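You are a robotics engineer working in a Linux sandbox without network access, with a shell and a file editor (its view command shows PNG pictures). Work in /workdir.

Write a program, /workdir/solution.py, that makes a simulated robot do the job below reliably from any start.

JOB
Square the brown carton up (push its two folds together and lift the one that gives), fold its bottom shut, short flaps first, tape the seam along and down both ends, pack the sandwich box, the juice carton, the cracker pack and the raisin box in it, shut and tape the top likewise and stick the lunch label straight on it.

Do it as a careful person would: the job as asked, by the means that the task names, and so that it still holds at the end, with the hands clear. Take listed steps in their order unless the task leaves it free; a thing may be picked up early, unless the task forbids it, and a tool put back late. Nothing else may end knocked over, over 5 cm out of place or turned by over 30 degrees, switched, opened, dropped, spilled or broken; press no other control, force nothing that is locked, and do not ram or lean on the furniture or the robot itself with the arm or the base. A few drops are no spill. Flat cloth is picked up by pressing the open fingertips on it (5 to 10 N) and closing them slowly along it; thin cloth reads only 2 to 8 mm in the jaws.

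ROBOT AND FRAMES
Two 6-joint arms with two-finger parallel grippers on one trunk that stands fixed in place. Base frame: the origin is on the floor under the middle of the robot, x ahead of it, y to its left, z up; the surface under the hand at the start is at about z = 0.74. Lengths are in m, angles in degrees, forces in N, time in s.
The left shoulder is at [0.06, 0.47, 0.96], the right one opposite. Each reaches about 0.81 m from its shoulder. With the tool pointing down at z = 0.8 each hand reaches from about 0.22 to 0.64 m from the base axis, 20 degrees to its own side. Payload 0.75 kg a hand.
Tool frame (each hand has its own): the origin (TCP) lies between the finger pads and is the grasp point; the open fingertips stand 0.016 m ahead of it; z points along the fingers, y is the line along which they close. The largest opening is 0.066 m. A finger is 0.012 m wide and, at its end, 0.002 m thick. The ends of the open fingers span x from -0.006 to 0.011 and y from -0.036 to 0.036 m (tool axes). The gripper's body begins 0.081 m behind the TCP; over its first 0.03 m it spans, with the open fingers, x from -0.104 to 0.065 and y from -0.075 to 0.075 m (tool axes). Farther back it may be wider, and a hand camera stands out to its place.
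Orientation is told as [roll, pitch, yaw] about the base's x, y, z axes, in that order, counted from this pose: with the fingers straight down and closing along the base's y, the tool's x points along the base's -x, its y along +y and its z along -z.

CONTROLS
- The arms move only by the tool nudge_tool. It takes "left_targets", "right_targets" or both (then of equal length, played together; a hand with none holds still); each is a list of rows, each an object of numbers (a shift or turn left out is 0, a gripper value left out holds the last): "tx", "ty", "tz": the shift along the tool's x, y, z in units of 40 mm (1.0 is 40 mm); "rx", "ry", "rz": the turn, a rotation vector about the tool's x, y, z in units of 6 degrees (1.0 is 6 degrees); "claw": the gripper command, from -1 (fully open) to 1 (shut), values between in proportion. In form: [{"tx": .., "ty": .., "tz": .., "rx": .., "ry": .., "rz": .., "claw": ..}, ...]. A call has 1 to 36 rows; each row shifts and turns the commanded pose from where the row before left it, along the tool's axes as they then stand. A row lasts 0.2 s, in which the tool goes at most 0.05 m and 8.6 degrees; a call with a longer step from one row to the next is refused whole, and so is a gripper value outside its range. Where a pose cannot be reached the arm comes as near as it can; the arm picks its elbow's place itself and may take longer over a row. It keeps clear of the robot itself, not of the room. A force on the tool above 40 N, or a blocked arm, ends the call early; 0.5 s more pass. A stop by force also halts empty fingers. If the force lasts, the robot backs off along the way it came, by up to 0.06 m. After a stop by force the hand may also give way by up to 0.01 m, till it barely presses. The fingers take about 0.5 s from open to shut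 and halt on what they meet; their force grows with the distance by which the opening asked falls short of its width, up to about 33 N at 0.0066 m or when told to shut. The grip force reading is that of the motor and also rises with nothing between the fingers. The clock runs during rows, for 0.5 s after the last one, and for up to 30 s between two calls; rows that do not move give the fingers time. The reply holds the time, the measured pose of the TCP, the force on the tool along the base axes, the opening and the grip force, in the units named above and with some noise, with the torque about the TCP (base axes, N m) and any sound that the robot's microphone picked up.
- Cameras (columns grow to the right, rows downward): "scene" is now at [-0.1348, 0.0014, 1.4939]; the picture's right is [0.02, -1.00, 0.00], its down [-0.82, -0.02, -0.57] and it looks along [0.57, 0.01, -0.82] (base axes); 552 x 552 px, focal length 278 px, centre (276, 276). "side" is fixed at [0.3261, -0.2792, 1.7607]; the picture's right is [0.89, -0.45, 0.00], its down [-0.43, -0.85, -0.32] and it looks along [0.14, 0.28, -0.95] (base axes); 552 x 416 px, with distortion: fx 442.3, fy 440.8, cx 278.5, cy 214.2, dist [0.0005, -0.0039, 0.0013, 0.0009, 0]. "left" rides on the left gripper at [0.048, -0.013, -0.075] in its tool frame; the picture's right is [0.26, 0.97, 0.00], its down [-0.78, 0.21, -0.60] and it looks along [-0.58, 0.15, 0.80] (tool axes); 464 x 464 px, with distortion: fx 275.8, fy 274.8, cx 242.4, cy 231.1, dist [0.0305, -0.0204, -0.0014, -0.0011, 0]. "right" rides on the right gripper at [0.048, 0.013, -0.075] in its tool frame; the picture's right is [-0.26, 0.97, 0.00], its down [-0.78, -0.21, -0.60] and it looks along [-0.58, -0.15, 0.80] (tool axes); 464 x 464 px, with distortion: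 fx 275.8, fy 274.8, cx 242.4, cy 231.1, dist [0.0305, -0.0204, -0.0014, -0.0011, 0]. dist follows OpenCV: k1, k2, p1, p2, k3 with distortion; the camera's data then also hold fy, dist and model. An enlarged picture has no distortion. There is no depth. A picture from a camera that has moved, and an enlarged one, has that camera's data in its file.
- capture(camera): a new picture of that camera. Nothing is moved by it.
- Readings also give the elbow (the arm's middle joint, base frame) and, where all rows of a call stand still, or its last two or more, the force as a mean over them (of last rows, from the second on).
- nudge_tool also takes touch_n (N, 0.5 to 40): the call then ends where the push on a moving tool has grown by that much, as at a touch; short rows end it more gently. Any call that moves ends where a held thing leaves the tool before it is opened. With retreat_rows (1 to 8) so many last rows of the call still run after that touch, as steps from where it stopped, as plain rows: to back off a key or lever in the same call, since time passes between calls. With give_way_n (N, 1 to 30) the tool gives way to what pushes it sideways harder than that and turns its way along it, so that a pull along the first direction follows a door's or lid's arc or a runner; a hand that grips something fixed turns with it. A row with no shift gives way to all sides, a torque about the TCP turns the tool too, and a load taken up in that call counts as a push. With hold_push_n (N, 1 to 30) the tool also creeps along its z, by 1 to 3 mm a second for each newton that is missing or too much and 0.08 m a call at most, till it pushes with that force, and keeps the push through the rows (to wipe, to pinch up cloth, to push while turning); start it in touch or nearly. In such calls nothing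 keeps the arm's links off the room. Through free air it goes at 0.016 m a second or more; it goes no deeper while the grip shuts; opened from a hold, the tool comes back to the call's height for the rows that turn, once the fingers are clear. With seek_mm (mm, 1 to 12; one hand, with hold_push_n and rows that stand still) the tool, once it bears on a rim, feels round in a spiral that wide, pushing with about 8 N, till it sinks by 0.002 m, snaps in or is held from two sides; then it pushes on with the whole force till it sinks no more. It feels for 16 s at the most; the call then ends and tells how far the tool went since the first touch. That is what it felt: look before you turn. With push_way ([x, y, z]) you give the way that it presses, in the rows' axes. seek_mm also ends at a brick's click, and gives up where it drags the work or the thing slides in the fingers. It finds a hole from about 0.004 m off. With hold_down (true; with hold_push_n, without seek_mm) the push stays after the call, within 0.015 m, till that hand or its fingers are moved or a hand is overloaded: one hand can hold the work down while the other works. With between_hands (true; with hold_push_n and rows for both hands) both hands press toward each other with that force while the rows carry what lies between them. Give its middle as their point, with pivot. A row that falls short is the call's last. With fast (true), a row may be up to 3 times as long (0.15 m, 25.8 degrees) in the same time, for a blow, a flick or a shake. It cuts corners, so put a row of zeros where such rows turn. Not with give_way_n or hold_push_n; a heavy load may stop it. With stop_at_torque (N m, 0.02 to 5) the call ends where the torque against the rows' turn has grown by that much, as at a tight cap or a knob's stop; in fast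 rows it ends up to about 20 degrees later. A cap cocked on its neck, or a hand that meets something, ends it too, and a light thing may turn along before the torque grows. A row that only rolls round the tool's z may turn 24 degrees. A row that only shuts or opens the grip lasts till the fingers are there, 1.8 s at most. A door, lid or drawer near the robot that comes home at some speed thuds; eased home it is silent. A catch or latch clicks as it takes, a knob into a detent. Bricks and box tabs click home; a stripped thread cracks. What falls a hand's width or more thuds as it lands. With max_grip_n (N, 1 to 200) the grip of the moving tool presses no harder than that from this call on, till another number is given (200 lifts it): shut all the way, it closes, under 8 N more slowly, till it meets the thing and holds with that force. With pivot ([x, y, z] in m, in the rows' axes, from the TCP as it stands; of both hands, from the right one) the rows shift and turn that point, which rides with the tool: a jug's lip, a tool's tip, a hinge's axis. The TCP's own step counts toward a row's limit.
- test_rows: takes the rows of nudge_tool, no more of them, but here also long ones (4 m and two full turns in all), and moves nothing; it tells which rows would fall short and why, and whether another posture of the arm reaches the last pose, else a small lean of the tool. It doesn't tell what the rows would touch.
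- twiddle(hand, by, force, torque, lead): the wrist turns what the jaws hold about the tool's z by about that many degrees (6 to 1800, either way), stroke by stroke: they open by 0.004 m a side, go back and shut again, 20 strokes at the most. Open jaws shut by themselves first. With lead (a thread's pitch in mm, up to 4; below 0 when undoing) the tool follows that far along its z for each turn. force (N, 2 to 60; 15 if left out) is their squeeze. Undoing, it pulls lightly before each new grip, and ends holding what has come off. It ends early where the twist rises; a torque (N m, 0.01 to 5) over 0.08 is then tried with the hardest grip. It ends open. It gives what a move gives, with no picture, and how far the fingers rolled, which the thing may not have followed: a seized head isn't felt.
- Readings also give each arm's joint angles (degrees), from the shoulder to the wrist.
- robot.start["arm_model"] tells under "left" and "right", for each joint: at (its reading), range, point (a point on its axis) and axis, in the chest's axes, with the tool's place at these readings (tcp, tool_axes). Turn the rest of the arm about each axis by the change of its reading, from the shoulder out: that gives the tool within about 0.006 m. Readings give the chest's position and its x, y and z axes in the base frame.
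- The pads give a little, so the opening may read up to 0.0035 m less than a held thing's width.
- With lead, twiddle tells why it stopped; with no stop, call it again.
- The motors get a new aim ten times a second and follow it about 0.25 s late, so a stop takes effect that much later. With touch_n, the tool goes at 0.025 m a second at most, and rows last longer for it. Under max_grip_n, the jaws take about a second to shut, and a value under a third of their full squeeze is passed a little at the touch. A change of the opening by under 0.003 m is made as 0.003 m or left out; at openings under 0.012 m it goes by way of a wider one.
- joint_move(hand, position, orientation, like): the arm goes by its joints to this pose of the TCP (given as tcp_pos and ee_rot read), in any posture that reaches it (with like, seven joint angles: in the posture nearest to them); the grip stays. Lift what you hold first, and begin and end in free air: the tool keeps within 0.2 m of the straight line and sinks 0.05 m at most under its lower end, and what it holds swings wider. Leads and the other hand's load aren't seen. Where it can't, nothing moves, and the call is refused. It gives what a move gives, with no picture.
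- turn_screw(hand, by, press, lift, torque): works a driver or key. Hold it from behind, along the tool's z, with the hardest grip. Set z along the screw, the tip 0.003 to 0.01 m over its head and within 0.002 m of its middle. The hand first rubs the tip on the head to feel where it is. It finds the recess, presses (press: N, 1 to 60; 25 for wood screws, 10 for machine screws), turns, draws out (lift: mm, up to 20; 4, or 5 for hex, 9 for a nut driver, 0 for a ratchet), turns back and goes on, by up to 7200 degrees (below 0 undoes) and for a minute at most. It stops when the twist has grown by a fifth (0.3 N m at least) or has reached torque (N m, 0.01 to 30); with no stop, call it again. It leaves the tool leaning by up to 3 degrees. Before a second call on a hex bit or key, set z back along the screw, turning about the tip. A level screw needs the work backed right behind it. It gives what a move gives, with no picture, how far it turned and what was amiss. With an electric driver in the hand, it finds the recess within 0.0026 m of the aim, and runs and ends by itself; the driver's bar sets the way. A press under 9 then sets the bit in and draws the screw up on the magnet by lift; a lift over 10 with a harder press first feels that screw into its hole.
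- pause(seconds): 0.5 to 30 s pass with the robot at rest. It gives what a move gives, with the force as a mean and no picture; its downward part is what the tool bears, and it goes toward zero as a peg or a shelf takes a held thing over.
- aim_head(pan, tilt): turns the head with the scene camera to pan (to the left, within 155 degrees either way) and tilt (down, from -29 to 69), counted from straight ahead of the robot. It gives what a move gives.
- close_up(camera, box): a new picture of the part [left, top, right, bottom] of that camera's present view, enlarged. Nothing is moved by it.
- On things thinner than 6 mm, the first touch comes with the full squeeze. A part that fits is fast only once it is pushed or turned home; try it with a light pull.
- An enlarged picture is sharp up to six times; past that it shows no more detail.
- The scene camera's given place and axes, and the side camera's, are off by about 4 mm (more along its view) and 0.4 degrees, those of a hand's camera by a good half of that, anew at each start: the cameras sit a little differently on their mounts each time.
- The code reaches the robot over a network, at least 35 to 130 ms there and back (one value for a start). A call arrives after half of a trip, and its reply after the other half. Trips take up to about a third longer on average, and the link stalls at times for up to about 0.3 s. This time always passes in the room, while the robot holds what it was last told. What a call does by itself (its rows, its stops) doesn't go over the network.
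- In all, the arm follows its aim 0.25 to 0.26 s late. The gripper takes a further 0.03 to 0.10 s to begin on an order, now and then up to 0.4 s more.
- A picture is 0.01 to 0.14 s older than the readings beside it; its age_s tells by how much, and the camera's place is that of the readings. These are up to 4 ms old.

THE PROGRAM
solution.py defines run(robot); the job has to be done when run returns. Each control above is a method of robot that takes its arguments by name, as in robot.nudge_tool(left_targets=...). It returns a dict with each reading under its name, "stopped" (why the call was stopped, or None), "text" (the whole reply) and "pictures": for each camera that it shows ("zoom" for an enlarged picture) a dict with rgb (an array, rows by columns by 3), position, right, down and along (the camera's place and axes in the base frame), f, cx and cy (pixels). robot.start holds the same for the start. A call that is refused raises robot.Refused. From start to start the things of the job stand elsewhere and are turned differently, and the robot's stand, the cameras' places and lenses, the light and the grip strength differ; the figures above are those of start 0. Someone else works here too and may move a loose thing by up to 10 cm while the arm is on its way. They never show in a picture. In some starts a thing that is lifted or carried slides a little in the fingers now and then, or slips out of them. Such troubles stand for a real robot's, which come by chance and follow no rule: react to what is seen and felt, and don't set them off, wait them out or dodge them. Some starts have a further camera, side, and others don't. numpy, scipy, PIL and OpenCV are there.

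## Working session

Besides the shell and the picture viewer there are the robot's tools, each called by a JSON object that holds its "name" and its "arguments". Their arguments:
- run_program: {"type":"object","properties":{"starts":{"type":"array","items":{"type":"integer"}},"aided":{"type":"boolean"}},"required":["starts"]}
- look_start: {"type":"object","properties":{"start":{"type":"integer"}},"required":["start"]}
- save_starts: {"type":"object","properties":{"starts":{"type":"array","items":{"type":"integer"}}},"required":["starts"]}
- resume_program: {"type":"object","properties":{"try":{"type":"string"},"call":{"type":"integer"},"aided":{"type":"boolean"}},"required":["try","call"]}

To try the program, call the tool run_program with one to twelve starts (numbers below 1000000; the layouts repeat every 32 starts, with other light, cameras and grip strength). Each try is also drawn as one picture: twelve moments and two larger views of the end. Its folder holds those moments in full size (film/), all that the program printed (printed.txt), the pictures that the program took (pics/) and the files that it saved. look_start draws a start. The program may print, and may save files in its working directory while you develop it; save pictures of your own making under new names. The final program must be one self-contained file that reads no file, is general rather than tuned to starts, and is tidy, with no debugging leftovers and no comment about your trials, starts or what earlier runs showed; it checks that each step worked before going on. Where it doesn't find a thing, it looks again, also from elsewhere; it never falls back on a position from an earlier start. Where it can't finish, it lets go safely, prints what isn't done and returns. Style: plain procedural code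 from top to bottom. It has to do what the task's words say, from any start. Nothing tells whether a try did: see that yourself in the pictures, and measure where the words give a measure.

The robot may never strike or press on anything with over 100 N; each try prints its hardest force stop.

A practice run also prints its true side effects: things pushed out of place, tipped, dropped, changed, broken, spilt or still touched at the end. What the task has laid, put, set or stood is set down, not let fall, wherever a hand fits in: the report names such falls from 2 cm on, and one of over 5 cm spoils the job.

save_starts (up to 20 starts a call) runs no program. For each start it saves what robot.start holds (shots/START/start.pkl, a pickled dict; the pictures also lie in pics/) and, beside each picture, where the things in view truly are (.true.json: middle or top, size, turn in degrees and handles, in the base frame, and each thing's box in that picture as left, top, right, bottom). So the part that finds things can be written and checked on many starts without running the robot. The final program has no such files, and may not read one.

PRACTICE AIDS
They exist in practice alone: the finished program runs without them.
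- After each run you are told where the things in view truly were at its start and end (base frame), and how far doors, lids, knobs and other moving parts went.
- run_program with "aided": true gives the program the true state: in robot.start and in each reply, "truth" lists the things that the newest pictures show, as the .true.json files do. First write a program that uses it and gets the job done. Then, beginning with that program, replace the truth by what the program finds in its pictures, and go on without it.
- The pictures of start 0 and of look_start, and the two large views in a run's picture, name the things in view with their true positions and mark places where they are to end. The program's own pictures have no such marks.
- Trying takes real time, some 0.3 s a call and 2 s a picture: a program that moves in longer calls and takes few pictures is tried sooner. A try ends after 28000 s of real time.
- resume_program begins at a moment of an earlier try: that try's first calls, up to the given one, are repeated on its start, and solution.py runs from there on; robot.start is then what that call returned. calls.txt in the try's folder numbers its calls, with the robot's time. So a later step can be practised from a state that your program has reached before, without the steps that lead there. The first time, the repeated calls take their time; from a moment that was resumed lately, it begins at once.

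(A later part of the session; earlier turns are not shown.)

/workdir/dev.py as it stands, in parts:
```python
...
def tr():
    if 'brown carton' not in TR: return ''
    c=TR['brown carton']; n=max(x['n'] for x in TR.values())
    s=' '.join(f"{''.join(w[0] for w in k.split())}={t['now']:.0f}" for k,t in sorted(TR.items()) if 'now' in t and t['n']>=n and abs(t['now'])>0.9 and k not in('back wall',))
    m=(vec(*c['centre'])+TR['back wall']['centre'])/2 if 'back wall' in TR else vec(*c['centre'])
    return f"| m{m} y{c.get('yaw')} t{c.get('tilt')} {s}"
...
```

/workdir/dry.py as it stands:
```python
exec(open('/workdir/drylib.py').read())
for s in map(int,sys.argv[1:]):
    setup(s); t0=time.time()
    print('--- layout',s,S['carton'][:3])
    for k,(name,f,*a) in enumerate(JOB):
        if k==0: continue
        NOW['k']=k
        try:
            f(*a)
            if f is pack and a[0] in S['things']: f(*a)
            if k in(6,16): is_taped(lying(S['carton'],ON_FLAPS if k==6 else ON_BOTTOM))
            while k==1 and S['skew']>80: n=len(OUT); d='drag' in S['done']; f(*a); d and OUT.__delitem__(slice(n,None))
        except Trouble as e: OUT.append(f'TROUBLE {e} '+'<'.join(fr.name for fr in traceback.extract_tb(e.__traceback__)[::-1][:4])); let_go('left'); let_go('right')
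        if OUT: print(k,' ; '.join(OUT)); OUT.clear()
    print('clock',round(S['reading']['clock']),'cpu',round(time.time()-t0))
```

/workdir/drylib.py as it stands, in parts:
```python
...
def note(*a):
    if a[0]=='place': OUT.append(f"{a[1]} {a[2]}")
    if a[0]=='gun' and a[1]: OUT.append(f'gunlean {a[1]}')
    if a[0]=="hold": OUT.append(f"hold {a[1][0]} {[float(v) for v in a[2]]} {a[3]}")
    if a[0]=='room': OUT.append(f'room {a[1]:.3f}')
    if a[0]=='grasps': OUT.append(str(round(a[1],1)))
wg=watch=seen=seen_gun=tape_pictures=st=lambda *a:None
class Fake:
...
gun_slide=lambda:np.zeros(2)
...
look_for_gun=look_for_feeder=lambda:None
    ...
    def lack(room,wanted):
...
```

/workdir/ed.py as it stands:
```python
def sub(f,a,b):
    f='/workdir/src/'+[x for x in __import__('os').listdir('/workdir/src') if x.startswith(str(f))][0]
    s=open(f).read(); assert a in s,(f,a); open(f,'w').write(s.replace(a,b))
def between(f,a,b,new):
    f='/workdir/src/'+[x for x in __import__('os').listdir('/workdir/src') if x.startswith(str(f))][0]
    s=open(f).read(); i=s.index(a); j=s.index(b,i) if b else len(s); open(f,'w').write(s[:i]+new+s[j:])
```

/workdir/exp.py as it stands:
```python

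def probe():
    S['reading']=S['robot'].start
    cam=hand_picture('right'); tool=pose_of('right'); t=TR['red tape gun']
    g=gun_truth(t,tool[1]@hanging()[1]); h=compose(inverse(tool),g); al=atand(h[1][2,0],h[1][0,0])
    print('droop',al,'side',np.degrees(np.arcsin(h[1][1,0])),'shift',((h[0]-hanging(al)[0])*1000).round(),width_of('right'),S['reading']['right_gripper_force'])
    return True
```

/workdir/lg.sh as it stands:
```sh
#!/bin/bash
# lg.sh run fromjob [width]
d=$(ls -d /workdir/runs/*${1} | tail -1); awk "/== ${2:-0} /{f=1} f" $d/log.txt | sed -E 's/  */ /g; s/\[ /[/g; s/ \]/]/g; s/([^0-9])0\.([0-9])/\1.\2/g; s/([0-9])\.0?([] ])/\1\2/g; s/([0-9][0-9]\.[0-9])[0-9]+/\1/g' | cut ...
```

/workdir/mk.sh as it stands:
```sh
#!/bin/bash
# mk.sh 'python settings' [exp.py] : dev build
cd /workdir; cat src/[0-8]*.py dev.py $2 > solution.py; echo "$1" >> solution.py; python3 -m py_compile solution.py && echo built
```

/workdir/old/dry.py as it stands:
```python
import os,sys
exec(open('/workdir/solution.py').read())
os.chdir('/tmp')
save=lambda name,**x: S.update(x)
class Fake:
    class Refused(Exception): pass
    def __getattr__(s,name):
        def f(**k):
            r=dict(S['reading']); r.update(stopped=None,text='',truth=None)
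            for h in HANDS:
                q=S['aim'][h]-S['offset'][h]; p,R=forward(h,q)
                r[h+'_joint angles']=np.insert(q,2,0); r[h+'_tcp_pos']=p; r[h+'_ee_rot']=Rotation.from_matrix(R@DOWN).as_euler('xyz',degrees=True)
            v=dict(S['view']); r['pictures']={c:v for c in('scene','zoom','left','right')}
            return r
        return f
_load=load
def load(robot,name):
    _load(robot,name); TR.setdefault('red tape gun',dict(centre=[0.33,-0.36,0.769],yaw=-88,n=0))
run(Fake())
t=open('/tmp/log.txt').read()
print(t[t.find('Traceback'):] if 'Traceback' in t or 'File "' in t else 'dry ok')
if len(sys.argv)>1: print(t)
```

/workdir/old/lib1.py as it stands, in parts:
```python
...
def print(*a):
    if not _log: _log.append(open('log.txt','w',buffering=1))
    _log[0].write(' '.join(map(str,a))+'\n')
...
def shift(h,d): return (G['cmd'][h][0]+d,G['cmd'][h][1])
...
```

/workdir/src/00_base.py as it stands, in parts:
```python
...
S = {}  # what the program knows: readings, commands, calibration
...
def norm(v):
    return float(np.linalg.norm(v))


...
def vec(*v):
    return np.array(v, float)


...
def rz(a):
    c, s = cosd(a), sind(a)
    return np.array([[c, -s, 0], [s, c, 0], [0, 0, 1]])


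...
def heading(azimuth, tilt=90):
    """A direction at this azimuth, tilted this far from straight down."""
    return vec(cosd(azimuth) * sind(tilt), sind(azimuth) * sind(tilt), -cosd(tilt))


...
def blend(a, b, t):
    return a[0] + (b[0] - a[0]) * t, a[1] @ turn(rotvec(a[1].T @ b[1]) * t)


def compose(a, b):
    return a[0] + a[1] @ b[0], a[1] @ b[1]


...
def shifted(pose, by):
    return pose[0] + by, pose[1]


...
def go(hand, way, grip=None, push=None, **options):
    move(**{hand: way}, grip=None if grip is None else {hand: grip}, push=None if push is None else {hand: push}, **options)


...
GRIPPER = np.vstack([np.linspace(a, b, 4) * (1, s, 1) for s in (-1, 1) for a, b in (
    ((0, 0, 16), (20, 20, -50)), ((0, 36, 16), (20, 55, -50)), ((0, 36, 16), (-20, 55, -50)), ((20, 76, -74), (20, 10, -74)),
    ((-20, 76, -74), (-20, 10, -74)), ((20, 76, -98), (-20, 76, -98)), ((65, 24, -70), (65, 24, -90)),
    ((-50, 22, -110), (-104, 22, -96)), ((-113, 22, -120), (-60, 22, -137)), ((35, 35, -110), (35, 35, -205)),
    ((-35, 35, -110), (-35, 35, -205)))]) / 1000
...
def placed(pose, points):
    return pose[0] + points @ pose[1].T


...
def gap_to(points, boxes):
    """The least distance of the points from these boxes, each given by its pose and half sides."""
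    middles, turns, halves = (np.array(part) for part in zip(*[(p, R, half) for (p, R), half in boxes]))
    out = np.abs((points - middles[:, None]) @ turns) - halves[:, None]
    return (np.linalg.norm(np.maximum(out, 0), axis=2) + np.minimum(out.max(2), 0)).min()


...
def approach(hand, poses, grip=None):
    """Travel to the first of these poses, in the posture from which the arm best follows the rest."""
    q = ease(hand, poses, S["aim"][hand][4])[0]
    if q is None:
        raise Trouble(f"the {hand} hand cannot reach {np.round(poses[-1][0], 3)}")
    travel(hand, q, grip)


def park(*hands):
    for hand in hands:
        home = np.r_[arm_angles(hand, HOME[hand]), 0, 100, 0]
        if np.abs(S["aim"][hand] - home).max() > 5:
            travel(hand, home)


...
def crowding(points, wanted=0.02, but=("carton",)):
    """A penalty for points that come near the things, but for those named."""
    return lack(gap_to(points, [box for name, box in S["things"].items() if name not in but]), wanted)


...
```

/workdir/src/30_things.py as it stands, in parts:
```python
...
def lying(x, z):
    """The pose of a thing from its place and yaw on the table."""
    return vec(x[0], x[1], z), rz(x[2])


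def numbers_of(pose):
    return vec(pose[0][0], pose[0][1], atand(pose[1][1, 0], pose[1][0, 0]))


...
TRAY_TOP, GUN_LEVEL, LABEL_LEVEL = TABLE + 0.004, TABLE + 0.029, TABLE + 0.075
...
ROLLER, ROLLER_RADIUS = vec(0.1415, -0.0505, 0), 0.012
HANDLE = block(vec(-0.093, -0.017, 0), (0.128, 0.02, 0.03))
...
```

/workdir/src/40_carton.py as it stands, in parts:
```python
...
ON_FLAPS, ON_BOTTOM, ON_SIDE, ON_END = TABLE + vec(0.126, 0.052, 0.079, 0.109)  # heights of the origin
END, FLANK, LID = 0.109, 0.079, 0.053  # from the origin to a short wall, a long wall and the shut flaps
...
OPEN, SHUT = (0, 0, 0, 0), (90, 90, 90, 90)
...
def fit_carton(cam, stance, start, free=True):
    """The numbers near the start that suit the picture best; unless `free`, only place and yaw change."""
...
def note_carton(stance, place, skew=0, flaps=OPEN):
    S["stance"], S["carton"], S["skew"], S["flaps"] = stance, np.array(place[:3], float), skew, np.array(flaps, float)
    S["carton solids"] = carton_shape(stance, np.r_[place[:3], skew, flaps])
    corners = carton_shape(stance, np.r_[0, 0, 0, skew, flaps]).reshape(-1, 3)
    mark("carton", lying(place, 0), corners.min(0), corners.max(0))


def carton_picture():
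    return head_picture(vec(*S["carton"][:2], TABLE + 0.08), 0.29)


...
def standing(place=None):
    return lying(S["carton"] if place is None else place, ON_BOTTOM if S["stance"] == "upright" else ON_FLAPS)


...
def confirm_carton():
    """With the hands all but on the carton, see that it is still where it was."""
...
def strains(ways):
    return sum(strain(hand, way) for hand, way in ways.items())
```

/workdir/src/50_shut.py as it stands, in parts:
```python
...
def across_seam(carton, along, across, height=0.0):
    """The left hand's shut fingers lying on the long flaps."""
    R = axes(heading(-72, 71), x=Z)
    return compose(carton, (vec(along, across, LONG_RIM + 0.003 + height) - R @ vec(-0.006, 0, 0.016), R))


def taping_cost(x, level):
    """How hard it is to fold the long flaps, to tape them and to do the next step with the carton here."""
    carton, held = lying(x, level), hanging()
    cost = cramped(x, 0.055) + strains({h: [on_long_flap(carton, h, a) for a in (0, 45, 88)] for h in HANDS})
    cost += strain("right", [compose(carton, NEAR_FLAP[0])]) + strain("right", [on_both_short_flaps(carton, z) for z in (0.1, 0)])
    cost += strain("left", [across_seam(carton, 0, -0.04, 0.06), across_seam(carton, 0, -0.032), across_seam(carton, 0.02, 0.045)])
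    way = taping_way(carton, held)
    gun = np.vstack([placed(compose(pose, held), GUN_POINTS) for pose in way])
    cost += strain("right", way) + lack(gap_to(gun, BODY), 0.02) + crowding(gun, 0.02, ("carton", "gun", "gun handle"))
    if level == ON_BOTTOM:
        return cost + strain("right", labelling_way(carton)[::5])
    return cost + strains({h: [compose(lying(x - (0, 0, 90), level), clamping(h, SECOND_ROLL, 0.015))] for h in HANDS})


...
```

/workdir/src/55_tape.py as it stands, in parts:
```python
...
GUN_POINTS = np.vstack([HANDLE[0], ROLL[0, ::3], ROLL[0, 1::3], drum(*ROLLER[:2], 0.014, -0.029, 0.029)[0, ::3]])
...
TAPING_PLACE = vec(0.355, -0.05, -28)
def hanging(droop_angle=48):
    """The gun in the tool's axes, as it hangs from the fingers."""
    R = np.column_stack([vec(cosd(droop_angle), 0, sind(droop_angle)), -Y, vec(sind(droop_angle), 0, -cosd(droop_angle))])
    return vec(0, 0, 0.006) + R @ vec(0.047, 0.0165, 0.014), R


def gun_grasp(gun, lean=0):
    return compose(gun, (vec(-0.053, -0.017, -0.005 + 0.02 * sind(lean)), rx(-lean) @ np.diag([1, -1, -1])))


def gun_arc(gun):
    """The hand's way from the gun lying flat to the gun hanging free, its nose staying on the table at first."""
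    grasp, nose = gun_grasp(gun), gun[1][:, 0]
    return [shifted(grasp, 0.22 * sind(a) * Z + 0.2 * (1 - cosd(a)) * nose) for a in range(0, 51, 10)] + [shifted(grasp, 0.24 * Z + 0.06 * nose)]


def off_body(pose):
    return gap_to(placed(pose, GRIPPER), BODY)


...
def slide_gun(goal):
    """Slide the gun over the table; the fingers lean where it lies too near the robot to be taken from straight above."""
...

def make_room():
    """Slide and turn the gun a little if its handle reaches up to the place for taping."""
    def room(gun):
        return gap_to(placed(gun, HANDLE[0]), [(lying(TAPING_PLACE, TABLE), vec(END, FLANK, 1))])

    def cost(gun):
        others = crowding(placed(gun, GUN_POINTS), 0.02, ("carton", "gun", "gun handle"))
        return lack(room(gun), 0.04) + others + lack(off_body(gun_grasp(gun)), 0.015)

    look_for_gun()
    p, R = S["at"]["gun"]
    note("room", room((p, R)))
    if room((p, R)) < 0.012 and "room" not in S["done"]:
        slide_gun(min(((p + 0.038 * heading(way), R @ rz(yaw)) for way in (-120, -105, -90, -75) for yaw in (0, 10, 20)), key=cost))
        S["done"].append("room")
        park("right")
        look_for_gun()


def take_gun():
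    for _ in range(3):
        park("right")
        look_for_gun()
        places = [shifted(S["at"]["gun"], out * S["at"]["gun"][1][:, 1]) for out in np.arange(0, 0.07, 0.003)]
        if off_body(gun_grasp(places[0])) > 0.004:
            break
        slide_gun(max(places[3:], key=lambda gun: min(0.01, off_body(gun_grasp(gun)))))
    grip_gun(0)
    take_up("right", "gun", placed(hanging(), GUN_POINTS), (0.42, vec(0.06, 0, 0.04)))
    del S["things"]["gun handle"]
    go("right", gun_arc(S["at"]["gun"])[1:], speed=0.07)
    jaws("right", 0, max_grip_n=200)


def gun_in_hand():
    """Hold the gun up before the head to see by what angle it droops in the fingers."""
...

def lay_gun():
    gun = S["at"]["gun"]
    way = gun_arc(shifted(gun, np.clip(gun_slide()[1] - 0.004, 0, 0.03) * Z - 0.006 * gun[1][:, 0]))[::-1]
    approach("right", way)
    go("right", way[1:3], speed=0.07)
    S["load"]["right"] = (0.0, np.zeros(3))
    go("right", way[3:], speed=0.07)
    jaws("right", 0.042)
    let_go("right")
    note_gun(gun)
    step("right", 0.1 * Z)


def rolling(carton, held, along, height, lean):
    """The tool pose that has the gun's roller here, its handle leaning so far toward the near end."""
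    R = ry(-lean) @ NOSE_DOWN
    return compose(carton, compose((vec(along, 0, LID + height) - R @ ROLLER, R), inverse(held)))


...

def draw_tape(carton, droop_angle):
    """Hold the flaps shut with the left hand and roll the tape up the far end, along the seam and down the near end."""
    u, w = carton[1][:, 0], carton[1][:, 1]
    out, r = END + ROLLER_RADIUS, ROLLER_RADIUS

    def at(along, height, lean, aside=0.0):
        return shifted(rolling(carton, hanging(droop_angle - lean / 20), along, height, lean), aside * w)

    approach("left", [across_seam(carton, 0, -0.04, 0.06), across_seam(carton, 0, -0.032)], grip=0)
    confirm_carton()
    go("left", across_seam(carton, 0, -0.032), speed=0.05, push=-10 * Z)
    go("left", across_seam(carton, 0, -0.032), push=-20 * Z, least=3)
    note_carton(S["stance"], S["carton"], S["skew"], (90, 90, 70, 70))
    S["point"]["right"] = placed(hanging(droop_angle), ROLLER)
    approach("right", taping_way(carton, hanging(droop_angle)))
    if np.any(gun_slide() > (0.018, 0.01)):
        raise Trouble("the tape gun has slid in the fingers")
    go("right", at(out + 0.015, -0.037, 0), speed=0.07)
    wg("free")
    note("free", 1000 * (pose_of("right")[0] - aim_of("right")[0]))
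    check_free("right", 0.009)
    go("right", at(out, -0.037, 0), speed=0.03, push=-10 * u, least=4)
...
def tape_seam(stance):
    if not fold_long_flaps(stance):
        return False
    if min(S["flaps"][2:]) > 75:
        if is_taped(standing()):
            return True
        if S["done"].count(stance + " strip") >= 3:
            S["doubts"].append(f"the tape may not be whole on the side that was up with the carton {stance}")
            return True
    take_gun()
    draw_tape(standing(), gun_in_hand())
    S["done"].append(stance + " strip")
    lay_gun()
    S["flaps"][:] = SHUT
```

```bash
cd /workdir && cat > tp.py <<'EOF'
import glob,re,sys
for d in sorted(glob.glob('runs/*')):
    if int(d[5:8])<int(sys.argv[1]): continue
    try: L=open(d+'/log.txt').read().splitlines()
    except: continue
    job=None
    for i,l in enumerate(L):
        m=re.match(r'\[(\d+)\] == (\d+)',l)
        if m: job=m[2]
        m=re.match(r'\[(\d+)\] free \[(.*)\]',l)
        if m:
            n0=int(m[1]); out=[]
            for l2 in L[i+1:i+45]:
                m2=re.match(r'\[(\d+)\] (.*)',l2)
                if not m2: continue
                n=int(m2[1])-n0; t=m2[2].strip()
                if t.startswith('seen') or t.startswith('=='): break
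                if t.startswith('heard'): out.append(f"{n}:"+''.join(w.strip()[0] for w in t[6:].split(',')))
                if t.startswith('bear'): out.append('b'+t.split()[1][:-2]+'/'+re.findall(r'[-\d.]+',t)[-1])
                if t.startswith('down') and not any(o.startswith('y') for o in out): out.append('y'+re.findall(r'[-\d]+',t)[1])
            print(d[5:8],d.split('start')[1],job,[round(float(v)) for v in m[2].split()],' '.join(out))
EOF
python3 tp.py 66 | cut -c1-150
```

```text
067 12 6 [1, 0, -1] 1:r 2:rr 5:r b-0.1/10.2 8:r b0.4/8.7 16:rrrr 20:r y-14 26:r 29:s
067 12 16 [0, -1, 2] 1:r 2:r 5:r b-4.9/3.4 8:r b-0.0/9.5 16:rrrr 20:r y-8 25:r 26:sr 29:s
068 10 6 [2, -3, 0] 1:r 2:r 5:r b4.5/10.6 8:r b0.4/8.8 16:rrrr 20:r y-11 25:r 26:r 29:s
068 10 16 [0, -2, 4] 1:r 2:r 5:r b9.1/14.8 8:r b-0.2/6.2 16:rrrr 20:r y-9 25:r 29:s
068 11 6 [2, 0, 1] 1:r 2:r 5:r b-6.9/-0.5 8:r b0.5/9.3 16:rrrr 20:r y-13 25:r 29:s
068 11 16 [0, 0, 3] 1:r 2:r 5:r b-6.8/1.4 8:r b0.4/9.1 16:rrrr 20:r y-6 25:r 26:sr 29:s
068 15 6 [-1, 1, -2] 1:r 2:rr 5:r b-6.7/2.5 8:r b-0.4/1.7 16:rrrr 20:r y-9 25:r 29:s
068 15 16 [0, 0, 6] 1:r 2:r 5:r b-6.7/2.7 8:r b-0.3/4.2 16:rrrr 20:r y3 25:r 26:sr 29:s
068 2 6 [1, 0, 0] 1:r 2:r 3:r 5:r b-2.7/-0.6 8:r b0.1/10.1 16:rrrr 20:r y-10 25:r 26:r 29:s
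068 2 6 [0, 0, 1] 1:r 2:r 5:r b-3.5/-0.1 8:r b-0.4/6.3 16:rrrr 20:r y-11 25:r 29:s
068 2 6 [-1, 1, 0] 1:r 2:r 3:r 5:r b-4.1/0.7 8:r b0.3/9.8 16:rrrr 20:r y-11 25:r 29:s
068 2 6 [-2, 1, 0] 1:r 2:rr 5:r b-1.5/2. 8:r b0.4/9.4 16:rrrr 20:r y-11 26:r 29:s
068 2 6 [-2, 2, 4] 1:r 2:r 3:r 5:r b-2.4/-2.4 8:r b0.1/8.3 16:rrrr 20:r y-12 26:r 29:s
068 2 6 [-1, 2, 1] 1:r 2:rr 5:r b-3.1/-2.6 8:r b-0.2/1.5 16:rrrr 20:r y-10 26:r 29:s
068 3 6 [0, 0, -1] 1:r 2:rr 5:r b-2.0/5.9 8:r b-0.1/7.5 16:rrrr y-19 29:s
068 3 6 [2, 0, 1] 1:r 2:rr 5:r b-1.7/4.2 8:r b-0.0/8.5 16:rrrr 20:r y-13 25:r 29:s
068 3 16 [-1, 0, 3] 1:r 2:r 3:r 5:r b-2.6/3.8 8:r b0.0/7.2 16:rrrr 20:r y-15 25:r 29:s
068 5 6 [2, -2, 0] 1:r 2:r 5:r b-6.7/0.9 8:r b0.6/10.4 16:rrrr 20:r y-8 25:r 29:s
068 5 16 [2, -1, 3] 1:r 2:r 5:r b-6.2/2.8 8:r b0.6/7.7 16:rrrr 20:r y-4 25:r 26:sr 29:s
077 3 6 [1, 0, -1] 1:r 3:rr 10:r b-1.7/4.7 13:r b0.2/8. 22:rrr 29:r y-11 38:r 41:s
078 10 6 [1, -3, 0] 1:r 2:rr 5:r b-1.4/-1.3 8:r b1.0/11.2 16:rrrr 20:r y-2 25:r 26:r 29:s
078 10 16 [1, -1, 4] 1:r 2:r 5:r b-5.1/4.2 8:r b0.9/10. 16:rrrr 20:r y0 25:r 26:rsr 29:s
078 2 6 [0, 0, 4] 1:r 2:r 3:r 5:r b-4.5/0.1 8:r b-0.2/6.3 16:rrrr 20:r y-5 25:r 29:s
078 5 6 [1, -1, 2] 1:r 2:r 5:r b-6.8/1.5 8:r b0.9/10.4 16:rrrr 20:r y-4 25:r 29:s
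078 5 16 [0, -1, 2] 1:r 2:r 5:r b-5.2/4.5 8:rr b0.8/10.2 16:rrrr 20:r y8 25:r 26:sr 29:s
078 8 6 [-2, 1, 2] 1:r 2:r 5:r b-6.7/-0.3 8:r b0.5/9.7 16:rrrr 20:r y-0 25:r 29:s
078 8 16 [0, 1, 4] 1:r 2:r 5:r b-6.6/3.9 8:r b0.3/9.2 16:rrrr 20:r y7 25:r 26:sr 29:s
078 9 6 [0, 1, 1] 1:r 2:r 5:r b-5.0/0.7 8:r b-0.2/6.9 16:rrrr 20:r y-1 25:r 29:s
078 9 16 [-1, 1, 2] 1:r 2:r 5:r b-7.8/4.3 8:r b-0.1/5.8 16:rrrr 17:r 20:r y4 25:r 26:sr 29:s
079 32 6 [-1, 1, -2] 1:r 2:r 5:r 6:r b-7.3/-0.2 8:r b1.7/10.5 16:rrrr 20:r y-3 25:r 29:s
079 32 16 [-1, 0, 2] 1:r 2:r 5:r b-6.8/4.4 8:r b1.0/6.4 16:rrrr 20:r y1 25:r 26:sr 29:s
079 36 6 [0, 0, -1] 1:r 2:r 3:r 5:r b-7.3/3.4 8:r b0.4/11.6 16:rrrr 20:r y-0 26:r 29:s
079 36 16 [1, 0, 3] 1:r 2:rr 5:r b-2.0/4.2 8:r b-0.1/8.5 16:rrrr 20:r y1 26:rsr 29:s
079 39 6 [0, -1, 0] 1:r 2:r 5:r b-5.6/-1.4 8:r b-0.0/9.9 16:rrrr 17:r 20:r y-8 25:r 29:s
079 39 16 [0, -1, 3] 1:r 2:r 5:r b-2.2/6.3 8:r b-0.3/5.1 16:rrrr 20:r y-6 25:r 26:sr 29:s
079 45 6 [1, -1, -2] 1:r 2:r 3:r 5:r b-6.2/-1.1 8:r b-0.5/2.7 16:rrrr 20:r y1 26:r 29:s
079 45 16 [1, -2, 2] 1:r 2:r 5:r b-6.2/6.1 8:r b-0.7/4.3 16:rrrr 20:r y3 25:r 26:sr 29:s
079 46 6 [0, 0, 1] 1:r 2:r 5:r b-7.6/2.4 8:r b0.3/9.6 16:rrrr 20:r y4 25:r 29:s
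079 46 16 [-1, 1, 2] 1:rsr 2:srr 4:r b-11.2/3.8 8:r b-0.0/7.4 16:rrrr 20:r y10 25:r 29:s
083 25 6 [0, -1, 3] 1:r 2:rr 5:r b-0.1/8.3 8:r b0.6/8.8 16:rs 20:r y-11 26:r 29:s
083 25 6 [2, 0, 1] 1:r 2:r 5:r b-0.8/5.7 8:r b0.3/9.5 16:rrrr 20:r y-12 26:r 29:s
083 25 16 [1, -1, 2] 1:r 2:rr 5:r b0.5/14.5 8:r b0.0/6.3 16:rrrr 20:r y-5 25:r 26:rsr 29:s
097 23 6 [0, 0, -2] 1:r 5:sr b-9.7/5.6 b0.5/10.6 16:s 18:r 20:r y-6 25:r 29:s
097 23 6 [-1, 0, -3] 1:r 2:r 5:r b-9.7/5.3 8:r b0.6/10.4 16:rrrr 20:r y-3 25:r 29:s
097 23 16 [-1, -2, 2] 1:r 2:sr 4:r b-10.9/8.9 8:r b0.5/9.6 16:rrrr 20:r y-5 25:rsr 26:r 29:s
097 25 6 [1, -1, 3] 1:r 2:r 5:r b-4.3/1.4 8:r b0.4/10.8 16:rrrr 20:r y-10 25:r 29:s
097 25 16 [1, -2, 2] 1:r 2:r 5:r b-4.1/4.2 8:r b0.4/8.1 16:rrrr 20:r y-8 25:r 26:sr 29:s
097 66 6 [-1, 0, 3] 1:r 2:r 5:r b-6.6/1.4 8:r b0.2/7.5 16:rrrr 20:r y3 25:r 29:s
097 66 16 [0, 1, 2] 1:r 2:rr 5:r b-3.8/2.7 8:r b-0.3/6.6 16:rrrr 20:r y-5 25:r 26:sr 29:s
097 74 6 [2, -2, -5] 2:rr 4:r b-11.7/5.6 8:rr b1.0/10.2 16:rrrr 19:r 20:r y-9 25:r 29:s
097 74 16 [1, -2, 4] 1:r 2:r 5:r b-5.6/3.3 8:r b1.4/10.2 16:rrrr 20:r y3 25:r 26:rsr 29:s
097 76 6 [2, -1, 3] 1:r 2:r 5:r b-5.3/2.5 b0.4/9.3 16:s 20:r y-10 25:r 29:s
097 76 6 [0, -1, 2] 1:r 2:r 5:r b-2.3/1.1 8:r b0.3/10. 16:rrrr 20:r y-5 26:r 29:s
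097 76 16 [1, 0, 3] 1:r 2:r 5:r b-5.1/3.2 8:r b0.4/9.5 16:rrrr 20:r y-3 25:r 26:sr 29:s
097 79 6 [1, 0, -2] 1:r 2:rr 5:r b-3.1/3.1 8:r b0.0/10. 16:rrrr 20:r y-1 25:r 26:r 29:s
097 79 16 [1, -1, 4] 1:r 2:r 5:r b-2.4/6.7 8:r b0.1/7.8 16:rrrr 20:r y-5 26:rsr 29:s
```

```bash
cd /workdir && cat > _t.py <<'EOF'
exec(open('/workdir/drylib.py').read())
def gap(x,level,g):
    pts=np.vstack([placed(shifted(gun_grasp(g),z*Z),GRIPPER) for z in (0,0.03)])
    return gap_to(pts,[(lying(x,level-0.1+LID),vec(END,FLANK,0.1))])
for s,x,g in ((23,(0.36,-0.065,-29),(0.344,-0.282,-81)),(12,(0.318,-0.06,-26),(0.296,-0.30,-93)),(12,(0.33,-0.03,-23.5),(0.315,-0.28,-92)),(4,(0.35,-0.05,-26.5),(0.314,-0.306,-103)),(3,(0.33,-0.05,-25),(0.284,-0.297,-92)),(1,(0.33,-0.05,-25),(0.301,-0.322,-93)),(15,(0.355,-0.08,-28),(0.385,-0.358,-94)),(13,(0.355,-0.08,-28),(0.33,-0.36,-88))):
    print(s,[round(gap(vec(*x),l,lying(g,GUN_LEVEL)),3) for l in (ON_FLAPS,ON_BOTTOM)])
EOF
python3 _t.py; for s in 23 76; do ./lg.sh 097_start$s 4 150 | awk '/== 7/{exit} {print}' | grep  "confirm\|seen\|here\|place"; done
```

```text
23 [np.float64(-0.015), np.float64(0.015)]
12 [np.float64(-0.008), np.float64(0.015)]
12 [np.float64(-0.0), np.float64(0.017)]
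4 [np.float64(0.004), np.float64(0.019)]
3 [np.float64(0.01), np.float64(0.023)]
1 [np.float64(0.024), np.float64(0.036)]
15 [np.float64(-0.001), np.float64(0.017)]
13 [np.float64(0.034), np.float64(0.044)]
[148] seen bottom up [.366 -.005] [-89 2 82 83 -2 2] .000 | m[.362 -.005 .866] y-89 t90 lbf=80 lw=88 rbf=80 rw=88
[148] here 236757.9
[148] place [.365 -.06 -28] 7.360
[151] confirm [0 1 0] 3
[158] seen bottom up [.366 -.061] [-28 3 79 81 0 0] .000 | m[.366 -.061 .866] y-29 t90 lbf=80 rbf=80
[158] here 6.783
[158] place [.365 -.06 -28] 7.360
[159] seen bottom up [.366 -.061] [-28 3 78 81 0 0] .000 | m[.366 -.061 .866] y-29 t90 lbf=80 rbf=80
[159] here 6.783
[163] confirm [0 0 0] 0
[186] seen bottom up [.361 -.065] [-29 2 88 88 55 53] .020 | m[.36 -.065 .866] y-29 t90 fbf=52 ftf=2 lbf=88 rbf=88 rw=88
[186] here 10.3
[186] place [.365 -.06 -28] 7.360
[187] seen bottom up [.361 -.065] [-29 2 88 88 54 53] .010 | m[.36 -.065 .866] y-29 t90 fbf=52 ftf=2 lbf=88 rbf=88 rw=88
[187] here 10.3
[187] place [.365 -.06 -28] 7.360
[201] confirm [3 6 0] 5176
[246] seen bottom up [.37 -.058] [-30 -2 88 90 54 53] .000 | m[.37 -.059 .866] y-30 t90 fbf=53 lbf=89 rbf=89
[246] here 9.530
[260] confirm [0 0 0] 0
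[305] seen bottom up [.369 -.056] [-30 -1 90 90 88 90] .000 | m[.368 -.057 .866] y-29 t90 fbf=90 lbf=90 rbf=90
[305] here 10.3
[305] place [.36 -.06 -28] 5.600
[146] seen bottom up [.34 -.007] [-104 0 80 83 -2 2] .000 | m[.334 -.007 .866] y-103 t90 lbf=79 lw=89 rbf=81 rw=89
[146] here 302276.6
[146] place [.33 -.055 -25] 5.870
[149] confirm [0 0 0] 0
[156] seen bottom up [.331 -.057] [-25 3 77 82 -2 2] .000 | m[.327 -.058 .866] y-25 t90 lbf=79 rbf=81 rw=87
[156] here 6.263
[156] place [.33 -.055 -25] 5.870
[157] seen bottom up [.331 -.057] [-25 4 76 82 -2 2] .000 | m[.327 -.058 .866] y-25 t90 lbf=79 rbf=81 rw=87
[157] here 6.263
[161] confirm [0 0 0] 0
[184] seen bottom up [.321 -.06] [-25 1 87 88 54 53] .010 | m[.318 -.06 .866] y-26 t90 fbf=52 ftf=2 lbf=88 rbf=88 rw=89
[184] here 140.1
[184] place [.33 -.055 -25] 5.870
[185] seen bottom up [.321 -.06] [-26 1 87 88 54 53] .010 | m[.318 -.06 .866] y-26 t90 fbf=52 ftf=2 lbf=88 rbf=88 rw=89
[185] here 135.8
[185] place [.33 -.055 -25] 5.870
[199] confirm [0 0 0] 0
[244] seen bottom up [.321 -.054] [-24 1 90 90 88 90] .010 | m[.318 -.053 .866] y-24 t90 fbf=90 lbf=90 rbf=90 rw=89
[244] here 146.4
[244] place [.33 -.055 -25] 5.870
[262] confirm [1 1 0] 192
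[307] seen bottom up [.321 -.052] [-24 0 90 90 92 90] .010 | m[.318 -.05 .866] y-24 t90 fbf=90 lbf=90 rbf=90 rw=89
[307] here 146.9
[307] place [.33 -.055 -25] 5.870
```

```bash
cd /workdir && cat sh.py | head -20; ls runs/097_start23/pics | sort -n | awk '{printf "%s ",$0}' | cut -c1-700
```

```text
import sys,cv2,numpy as np
run=sys.argv[1]; ims=[]; W=400
for n in sys.argv[2:]:
    import glob
    p=glob.glob('runs/%s/pics/%s*.png'%(run,n if '_' in n else n+'_'))+glob.glob('runs/%s/film/%s*.png'%(run,n.lstrip('f')))*n.startswith('f')
    im=cv2.imread(p[0]); s=W/max(im.shape[:2]); im=cv2.resize(im,None,fx=s,fy=s,interpolation=cv2.INTER_AREA)
    c=np.zeros((W,W,3),np.uint8); c[:im.shape[0],:im.shape[1]]=im[:W,:W]
    cv2.putText(c,n,(3,14),0,.5,(0,255,255),1); ims.append(c)
while len(ims)%4: ims.append(np.zeros((W,W,3),np.uint8))
cv2.imwrite('v/a.png',np.vstack([np.hstack(ims[i:i+4]) for i in range(0,len(ims),4)]))
000_left.json 000_left.png 000_right.json 000_right.png 000_scene.json 000_scene.png 000_side.json 000_side.png 007_scene.json 007_scene.png 008_zoom.json 008_zoom.png 010_left.json 010_left.png 013_left.json 013_left.png 015_left.json 015_left.png 019_left.json 019_left.png 022_left.json 022_left.png 028_left.json 028_left.png 033_zoom.json 033_zoom.png 036_right.json 036_right.png 038_right.json 038_right.png 041_right.json 041_right.png 045_right.json 045_right.png 048_right.json 048_right.png 054_right.json 054_right.png 059_zoom.json 059_zoom.png 060_zoom.json 060_zoom.png 062_zoom.json 062_zoom.png 063_zoom.json 063_zoom.png 064_zoom.json 064_zoom.png 065_zoom.json 065_zoom.png 066_zoo
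```

```bash
cd /workdir && cat > _e.py <<'EOF'
from ed import *
between('55','def make_room():','def take_gun():','''def room_for_gun(gun, carton):
    """How far the gun's handle and the hand on it stay from the shut carton."""
    return gap_to(np.vstack([placed(gun, HANDLE[0]), placed(gun_grasp(gun), GRIPPER)]), [(shifted(carton, (LID - 1) * Z), vec(END, FLANK, 1))])


def make_room():
    """Slide the gun aside for the time being if it lies too near the place for taping."""
    def cost(gun):
        others = crowding(placed(gun, GUN_POINTS), 0.02, ("carton", "gun", "gun handle")) + lack(off_body(gun_grasp(gun)), 0.015)
        return lack(room_for_gun(gun, carton), 0.035) + others + 30 * norm(gun[0] - p)

    look_for_gun()
    carton, (p, R) = lying(TAPING_PLACE, ON_FLAPS), S["at"]["gun"]
    note("room", room_for_gun((p, R), carton))
    if room_for_gun((p, R), carton) < 0.008 and "gun's place" not in S:
        moves = product((0.02, 0.04, 0.06, 0.08), (-120, -105, -90, -75), (0, 10, 20))
        slide_gun(min(((p + far * heading(way), R @ rz(yaw)) for far, way, yaw in moves), key=cost))
        note("slid", numbers_of(S["at"]["gun"]) - numbers_of((p, R)))
        S["gun's place"] = p, R
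        park("right")
        look_for_gun()


''')
between('55','def lay_gun():','    approach("right", way)\n    go("right", way[1:3]','''def lay_gun():
    """Lay the gun down where it was taken; after the top, as near to its first place as the carton allows."""
    gun, slide = S["at"]["gun"], np.clip(gun_slide() + (0.001, -0.004), 0, 0.03)
    if S["stance"] == "upright" and "gun's place" in S:
        gun = max((blend(S["gun's place"], gun, t) for t in np.linspace(0, 1, 9)), key=lambda gun: min(0.015, room_for_gun(gun, standing())))
    way = gun_arc(shifted(gun, slide[1] * Z - slide[0] * gun[1][:, 0]))[::-1]
''')
sub('50','''    return cost + strains({h: [compose(lying(x - (0, 0, 90), level)''','''    cost += lack(room_for_gun(S["at"]["gun"], carton), 0.015)
    return cost + strains({h: [compose(lying(x - (0, 0, 90), level)''')
EOF
python3 _e.py; sed -i "s/    if a\[0\]=='grasps'/    if a[0]=='slid': OUT.append(f'slid {a[1]}')\n    if a[0]=='grasps'/" drylib.py; sed -i "s/    print('clock'/    print('gun',numbers_of(S['at']['gun'])-numbers_of(S.get(\"gun's place\",S['at']['gun'])),end=' '); print('clock'/" dry.py;  (python3 dry.py 23 15 3 2>&1 | cut -c1-330 > _a.txt & python3 dry.py 12 4 1 2>&1 | cut -c1-330 > _b.txt; wait; cat _a.txt _b.txt | grep -v '^\(9\|1[0-2]\|5\|15\|17\) ' | sed -E 's/  */ /g; s/; hold.*//')
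```

```text
--- layout 23 [ 0.501 0.11 -80. ]
1 room -0.055 ; slid [-0.04 -0.069 20. ] ; [ 0.39 0.04 -93. 0.13] 0.04 ; [ 0. -0.011] 0.67 
2 [ 0.365 -0.01 -90. ] 0.02
4 [ 0.35 -0.08 -28. ] 1.27
7 [ 0.42 0. -10. ] 0.39
8 [ 0.365 0.055 -102. ] 3.33 ; {l stretch 11, l stretch 13}
14 [ 0.365 -0.05 -28. ] 0.0
gun [-0.03 -0.052 15. ] clock 757 cpu 18
--- layout 15 [ 0.492 -0.013 -95. ]
1 room 0.001 ; slid [-0.005 -0.019 20. ] ; [ 0.455 -0.015 -102. 0.125] 0.71 ; [-0.015 0. ] 0.96 
2 [ 0.385 -0.01 -90. ] 0.23
4 [ 0.355 -0.08 -28. ] 1.59
7 [ 0.425 0. -10. ] 0.38
8 [ 0.375 0.06 -102. ] 27.71 ; {l stretch 2, l stretch -12, l stretch 2}
14 [ 0.37 -0.05 -28. ] 0.0
gun [-0.001 -0.002 2.5 ] clock 795 cpu 23
--- layout 3 [ 0.398 0.064 -83. ]
1 room 0.021 ; [ 0.375 0.07 -99. 0.14 ] 5.47 ; { tray 15} ; [-0.007 0. ] 2.26 
2 [ 0.345 0.025 -108. ] 0.24
4 [ 0.325 -0.05 -28. ] 32.0 ; { feeder 6, 2, r stretch 15}
6 [ 0.325 -0.05 -28. ] 32.0 ; { feeder 6, 2, r stretch 15} ; gunlean 4
7 [ 0.41 0.105 -13. ] 0.4
8 [ 0.355 0.05 -102. ] 20.38 ; {l ease 0, l ease -20, l ease -2, l ease -2, l ease -3, l ease -90} ; <left gap 0.012 ends 0.112 0.018>
14 [ 0.335 -0.035 -31. ] 31.53 ; { feeder 7, r stretch 17, 3, r stretch 36}
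16 [ 0.335 -0.035 -31. ] 31.53 ; { feeder 7, r stretch 17, 3, r stretch 36}
gun [0. 0. 0.] clock 759 cpu 31
--- layout 12 [ 0.433 0.017 -92. ]
1 room -0.009 ; slid [ 0. -0.04 10. ] ; [ 0.355 0.04 -94.5 0.12 ] 0.35 ; [0. 0.] 0.07 
2 [ 0.345 -0.01 -106.5 ] 0.23
4 [ 0.335 -0.05 -25. ] 5.81 ; {r stretch 32}
7 [ 0.425 0.08 -4. ] 0.63
8 [ 0.32 0.02 -111. ] 1.81
14 [ 0.335 -0.07 -34. ] 10.84 ; {r stretch 32, 6}
16 [ 0.335 -0.07 -34. ] 10.84 ; {r stretch 32, 6}
gun [ 0. -0.035 8.75 ] clock 746 cpu 22
--- layout 4 [ 0.457 0.013 -88. ]
1 room 0.005 ; slid [-0.005 -0.019 20. ] ; [ 0.39 0.04 -96. 0.13] 0.48 ; [-0.011 0.03 ] 3.68 ; { feeder 13} 
2 [ 0.355 -0.01 -102. ] 0.03
4 [ 0.345 -0.085 -28. ] 0.6
7 [ 0.415 0.06 -8.5 ] 0.39
8 [ 0.355 0.05 -102. ] 3.44 ; {l body 0, l body 5}
14 [ 0.35 -0.05 -28. ] 0.33
gun [-0.001 -0.002 2.5 ] clock 764 cpu 20
--- layout 1 [ 0.419 0.016 -73. ]
1 room 0.034 ; [ 0.345 0.04 -90. 0.14 ] 1.92 ; [-0.004 0.019] 1.13 ; { gun handle 7} 
2 [ 0.35 -0.01 -108. ] 0.23
4 [ 0.335 -0.05 -25. ] 5.15 ; {r stretch 32}
7 [ 0.42 0.055 -7. ] 0.87
8 [ 0.355 0.05 -102. ] 5.24 ; {l ease 0, l ease -11, l ease -7, l ease -1}
14 [ 0.35 -0.04 -26.5 ] 0.39
gun [0. 0. 0.] clock 740 cpu 24
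```

```bash
cd /workdir && cat > _e.py <<'EOF'
from ed import *
sub('55','''        slide_gun(min(((p + far * heading(way), R @ rz(yaw)) for far, way, yaw in moves), key=cost))
        note("slid", numbers_of(S["at"]["gun"]) - numbers_of((p, R)))
        S["gun's place"] = p, R
''','''        aside = min(((p + far * heading(way), R @ rz(yaw)) for far, way, yaw in moves), key=cost)
        slide_gun(aside)
        note("slid", numbers_of(S["at"]["gun"]) - numbers_of((p, R)))
        S["gun's place"] = p + (aside[0] - p) * min(1, 0.035 / norm(aside[0] - p)), aside[1]
''')
between('55','def lay_gun():','    way = gun_arc(shifted(gun, slide[1]','''def gun_rest():
    """Where the gun is laid down: where it lay, but after the top near its first place if it has been slid aside."""
    return S.get("gun's place", S["at"]["gun"]) if S["stance"] == "upright" else S["at"]["gun"]


def lay_gun():
    gun, slide = gun_rest(), np.clip(gun_slide() + (0.001, -0.004), 0, 0.03)
''')
sub('50','''    cost += lack(room_for_gun(S["at"]["gun"], carton), 0.015)
''','')
sub('50','''    if level == ON_BOTTOM:
''','''    cost += lack(room_for_gun(gun_rest(), carton), 0.015)
    if level == ON_BOTTOM:
''')
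EOF
python3 _e.py; sed -i "s/numbers_of(S.get(\"gun's place\",S\['at'\]\['gun'\]))/G0/; s/    setup(s); t0=time.time()/    setup(s); t0=time.time(); G0=numbers_of(S['at']['gun'])/" dry.py;  (python3 dry.py 23 15  2>&1 | cut -c1-330 > _a.txt & python3 dry.py 12 4 2>&1 | cut -c1-330 > _b.txt; wait; cat _a.txt _b.txt | grep  '^\(-\|14\|16\|gun\|4\|6\)' | sed -E 's/  */ /g; s/; hold.*//')
```

```text
--- layout 23 [ 0.501 0.11 -80. ]
4 [ 0.35 -0.08 -28. ] 1.27
14 [ 0.375 -0.05 -28. ] 0.0
gun [-0.018 -0.03 20. ] clock 758 cpu 18
--- layout 15 [ 0.492 -0.013 -95. ]
4 [ 0.355 -0.08 -28. ] 1.59
14 [ 0.37 -0.05 -28. ] 0.0
gun [-0.005 -0.019 20. ] clock 795 cpu 23
--- layout 12 [ 0.433 0.017 -92. ]
4 [ 0.335 -0.05 -25. ] 5.81 ; {r stretch 32}
14 [ 0.335 -0.07 -34. ] 10.84 ; {r stretch 32, 6}
16 [ 0.335 -0.07 -34. ] 10.84 ; {r stretch 32, 6}
gun [ 0. -0.035 10. ] clock 746 cpu 21
--- layout 4 [ 0.457 0.013 -88. ]
4 [ 0.345 -0.085 -28. ] 0.6
14 [ 0.35 -0.05 -28. ] 0.33
gun [-0.005 -0.019 20. ] clock 765 cpu 20
```

```bash
cd /workdir && ./mk.sh "RESUME=('097_start76',6);UNTIL=7;WATCH=True"
```

```text
built
```

{"name": "resume_program", "arguments": {"try": "097_start76", "call": 184, "aided": true}}

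```text
start 76: the program ran to its end; ended at 649 s after 172 calls; force stops 0; side effects: none; picture: runs/098_start76/film.png
truly, at the start (base frame, m): brown carton middle [0.436, 0.092, 0.742], turned -92.0 degrees; sandwich box middle [0.323, 0.487, 0.764], turned 44.0 degrees; brown carton inside top [0.391, 0.094, 0.819], turned -92.0 degrees; juice carton middle [0.378, 0.431, 0.763], turned 44.0 degrees; cracker pack middle [0.429, 0.379, 0.758], turned 44.0 degrees; raisin box middle [0.478, 0.329, 0.755], turned 44.0 degrees; lunch label middle [0.448, -0.251, 0.815], turned -96.0 degrees; lunch tray middle [0.399, 0.41, 0.745], turned 44.0 degrees; brown carton back bottom flap middle [0.343, -0.055, 0.751], turned to 0.5 degrees (shut 90.0, open 0.0); brown carton front bottom flap middle [0.347, 0.095, 0.742], turned to 0.0 degrees (shut 90.0, open 0.0); brown carton left bottom flap middle [0.352, 0.125, 0.748], turned to 0.0 degrees (shut 90.0, open 0.0); brown carton back wall middle [0.432, -0.057, 0.751], turned to 178.0 degrees (shut 90.0, open 0.0); brown carton left wall middle [0.437, 0.123, 0.748], turned to 2.0 degrees (shut 90.0, open 0.0); brown carton back top flap middle [0.52, -0.06, 0.751], turned to 0.0 degrees (shut 90.0, open 0.0); brown carton left top flap middle [0.522, 0.12, 0.748], turned to 0.0 degrees (shut 90.0, open 0.0); brown carton front top flap middle [0.525, 0.09, 0.742], turned to 0.0 degrees (shut 90.0, open 0.0)
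truly, at the end (base frame, m): brown carton middle [0.293, -0.119, 0.866], turned -25.0 degrees; sandwich box middle [0.323, 0.487, 0.764], turned 44.0 degrees; brown carton inside top [0.326, -0.05, 0.911], turned -25.0 degrees; juice carton middle [0.378, 0.431, 0.763], turned 44.0 degrees; cracker pack middle [0.429, 0.379, 0.758], turned 44.0 degrees; raisin box middle [0.478, 0.329, 0.755], turned 44.0 degrees; lunch label middle [0.448, -0.251, 0.815], turned -96.0 degrees; brown carton right bottom flap middle [0.39, -0.079, 0.913], turned to 90.0 degrees (shut 90.0, open 0.0); brown carton right wall middle [0.424, -0.096, 0.866], turned to 88.7 degrees (shut 90.0, open 0.0); brown carton front bottom flap middle [0.309, -0.085, 0.917], turned to 90.2 degrees (shut 90.0, open 0.0); label feeder middle [0.474, -0.254, 0.777], turned -96.0 degrees; brown carton back bottom flap middle [0.345, -0.016, 0.917], turned to 90.3 degrees (shut 90.0, open 0.0); brown carton right top flap middle [0.424, -0.096, 0.782], turned to -0.0 degrees (shut 90.0, open 0.0); brown carton left bottom flap middle [0.265, -0.022, 0.913], turned to 90.0 degrees (shut 90.0, open 0.0); brown carton front top flap middle [0.293, -0.12, 0.778], turned to -0.2 degrees (shut 90.0, open 0.0); brown carton back wall middle [0.361, 0.018, 0.866], turned to 91.3 degrees (shut 90.0, open 0.0)
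truly, parts that move: brown carton back bottom flap turns from 90 (shut) to 0 (open) degrees: 0.5 at the start, 0.3 to 90.4 on the way, 90.3 at the end; brown carton front bottom flap turns from 90 (shut) to 0 (open) degrees: 0 at the start, -2.5 to 90.3 on the way, 90.2 at the end; brown carton left bottom flap turns from 90 (shut) to 0 (open) degrees: 0 at the start, 0 to 130.7 on the way, 90 at the end; brown carton back wall turns from 90 (shut) to 0 (open) degrees: 178 at the start, 45 to 178 on the way, 91.3 at the end; brown carton left wall turns from 90 (shut) to 0 (open) degrees: 2 at the start, 2 to 135 on the way, 88.7 at the end; brown carton back top flap turns from 90 (shut) to 0 (open) degrees: 0 at the start, -0.8 to 3.2 on the way, 2 at the end; brown carton left top flap turns from 90 (shut) to 0 (open) degrees: 0 at the start, 0 to 0 on the way, -0 at the end; brown carton front top flap turns from 90 (shut) to 0 (open) degrees: 0 at the start, -0.2 to 4.1 on the way, -0.2 at the end
Stopped, since until. Not done: lay it on its end; stand it upright; pack the sandwich box; pack the juice carton; pack the cracker pack; pack the raisin box; fold the short top flaps; turn it for taping; fold the long top flaps; tape the top; stick the label on
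```

```bash
cd /workdir && ./lg.sh $(ls runs | tail -1) 6 170 | head -48
```

```text
[184] == 6 tape_seam bottom up t=394 cpu=1
[185] seen bottom up [.321 -.06] [-26 1 87 89 54 53] .010 | m[.318 -.06 .866] y-26 t90 fbf=52 ftf=2 lbf=88 rbf=88
[185] here 136.2
[185] place [.33 -.055 -25] 5.870
[190] gun 0 [.938 1.125 0] .956
[193] gun width .022
[197] held [46.7 0 .009] .625 .022
[199] confirm [0 0 0] 28
[203] slide [49.5 4 0]
[205] free roller [143 -10 -39] lean 0 skew 0 al 48 side -0 F [5 8 -0] m [.318 -.053]
[205] free [1.295 .17 2.49]
[206] heard: rip
[207] touch roller [124 -5 -47] lean 4 skew -0 al 48 side -7 F [12 12 -1] m [.318 -.053]
[208] heard: rip
[209] up roller [124 -7 -6] lean 4 skew -0 al 48 side -7 F [3 -5 -10] m [.318 -.053]
[211] corner roller [117 -10 12] lean -0 skew -0 al 48 side -2 F [-6 -12 -10] m [.318 -.053]
[213] over roller [84 -8 11] lean 5 skew -0 al 48 side -1 F [6 13 3] m [.318 -.053]
[214] heard: rip
[215] bear -5.200 [-3.5 -5.2 3.6]
[217] top roller [82 -10 11] lean 6 skew -1 al 47 side -0 F [-1 -5 4] m [.319 -.053]
[218] heard: rip
[224] bear .500 [4.4 3.3 8.4]
[226] mid roller [48 -12 11] lean 14 skew -1 al 46 side -1 F [3 6 9] m [.318 -.053]
[227] heard: rip, rip
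[228] end roller [-99 -14 11] lean 23 skew -2 al 46 side -2 F [5 -6 4] m [.318 -.053]
[229] heard: snap
[230] edge roller [-98 -14 12] lean 51 skew -2 al 45 side -2 F [8 -9 -3] m [.319 -.052]
[233] heard: rip
[234] wall roller [-121 -8 -26] lean 50 skew -4 al 42 side 7 F [-17 10 -4] m [.319 -.052]
[236] down roller [-122 -8 -27] lean 50 skew -4 al 42 side 8 F [-17 11 -4] m [.319 -.052]
[239] heard: rip
[240] wall roller [-123 -7 -41] lean 50 skew -6 al 41 side 8 F [-15 7 -4] m [.319 -.052]
[242] down roller [-123 -7 -57] lean 49 skew -6 al 40 side 8 F [-9 0 2] m [.319 -.052]
[244] heard: snap
[247] slide [63.7 14 -1]
[255] seen bottom up [.321 -.05] [-24 2 90 90 88 92] .010 | m[.318 -.05 .866] y-25 t90 fbf=90 lbf=90 rbf=90 rw=89
[255] here 153.2
[255] place [.335 -.05 -25] 5.750
[263] confirm [0 0 -0] 122
[266] clamped | m[.318 -.051 .867] y-25 t90 bbf=90 btf=1 fbf=90 lbf=90 lw=89 rbf=90 rw=89 F [-1 13 4] [-6 -11 -5]
[268] rolled | m[.33 -.051 .867] y-25 t90 bbf=90 btf=1 fbf=90 lbf=90 lw=89 rbf=90 rw=89 F [-4 14 4] [-10 -12 2]
[270] set down | m[.332 -.051 .867] y-25 t90 bbf=90 btf=1 fbf=90 lbf=90 lw=89 rbf=90 rw=89 F [-5 15 3] [-10 -13 2]
[279] seen bottom up [.331 -.054] [-25 2 90 90 88 92] .010 | m[.328 -.053 .866] y-25 t90 fbf=90 lbf=90 rbf=90 rw=89
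[279] here 5.642
[280] tape [0 0 0 1 0 0 0 1 24 25 27 28 28 28 28 27 26 25 24 22]
[280] tape [46 39 36]
[282] tape [19 18 18]
[288] gun 0 [.75 .937 0] .962
```

```bash
cd /workdir && cat > _e.py <<'EOF'
from ed import *
between('55','def draw_tape(carton, droop_angle):','    S["point"]["right"] = placed(hanging(droop_angle), ROLLER)','''def hold_flaps_shut():
    """Press the long flaps down with the left hand; returns the carton's pose, which that may shift."""
    over_flaps, on_flaps = across_seam(standing(), 0, -0.04, 0.06), across_seam(standing(), 0, -0.032)
    approach("left", [over_flaps, on_flaps], grip=0)
    confirm_carton()
    go("left", on_flaps, speed=0.05, push=-10 * Z)
    go("left", on_flaps, push=-20 * Z, least=3)
    place = fit_carton(carton_picture(), S["stance"], np.r_[S["carton"], S["skew"], SHUT], free=False)
    note("pressed", (place[:3] - S["carton"]) * (1000, 1000, 1), place[:3], tr())
    note_carton(S["stance"], place, S["skew"], (90, 90, 70, 70))
    return standing()


def draw_tape(droop_angle):
    """Hold the flaps shut with the left hand and roll the tape up the far end, along the seam and down the near end."""
    carton = hold_flaps_shut()
    u, w = carton[1][:, 0], carton[1][:, 1]
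    out, r = END + ROLLER_RADIUS, ROLLER_RADIUS

    def at(along, height, lean, aside=0.003):
        return shifted(rolling(carton, hanging(droop_angle - lean / 20), along, height, lean), aside * w)

''')
sub('55','draw_tape(standing(), gun_in_hand())','draw_tape(gun_in_hand())')
EOF
python3 _e.py; ./mk.sh "RESUME=('097_start76',6);UNTIL=7;WATCH=('free','top','mid','end','down')"
```

```text
built
```

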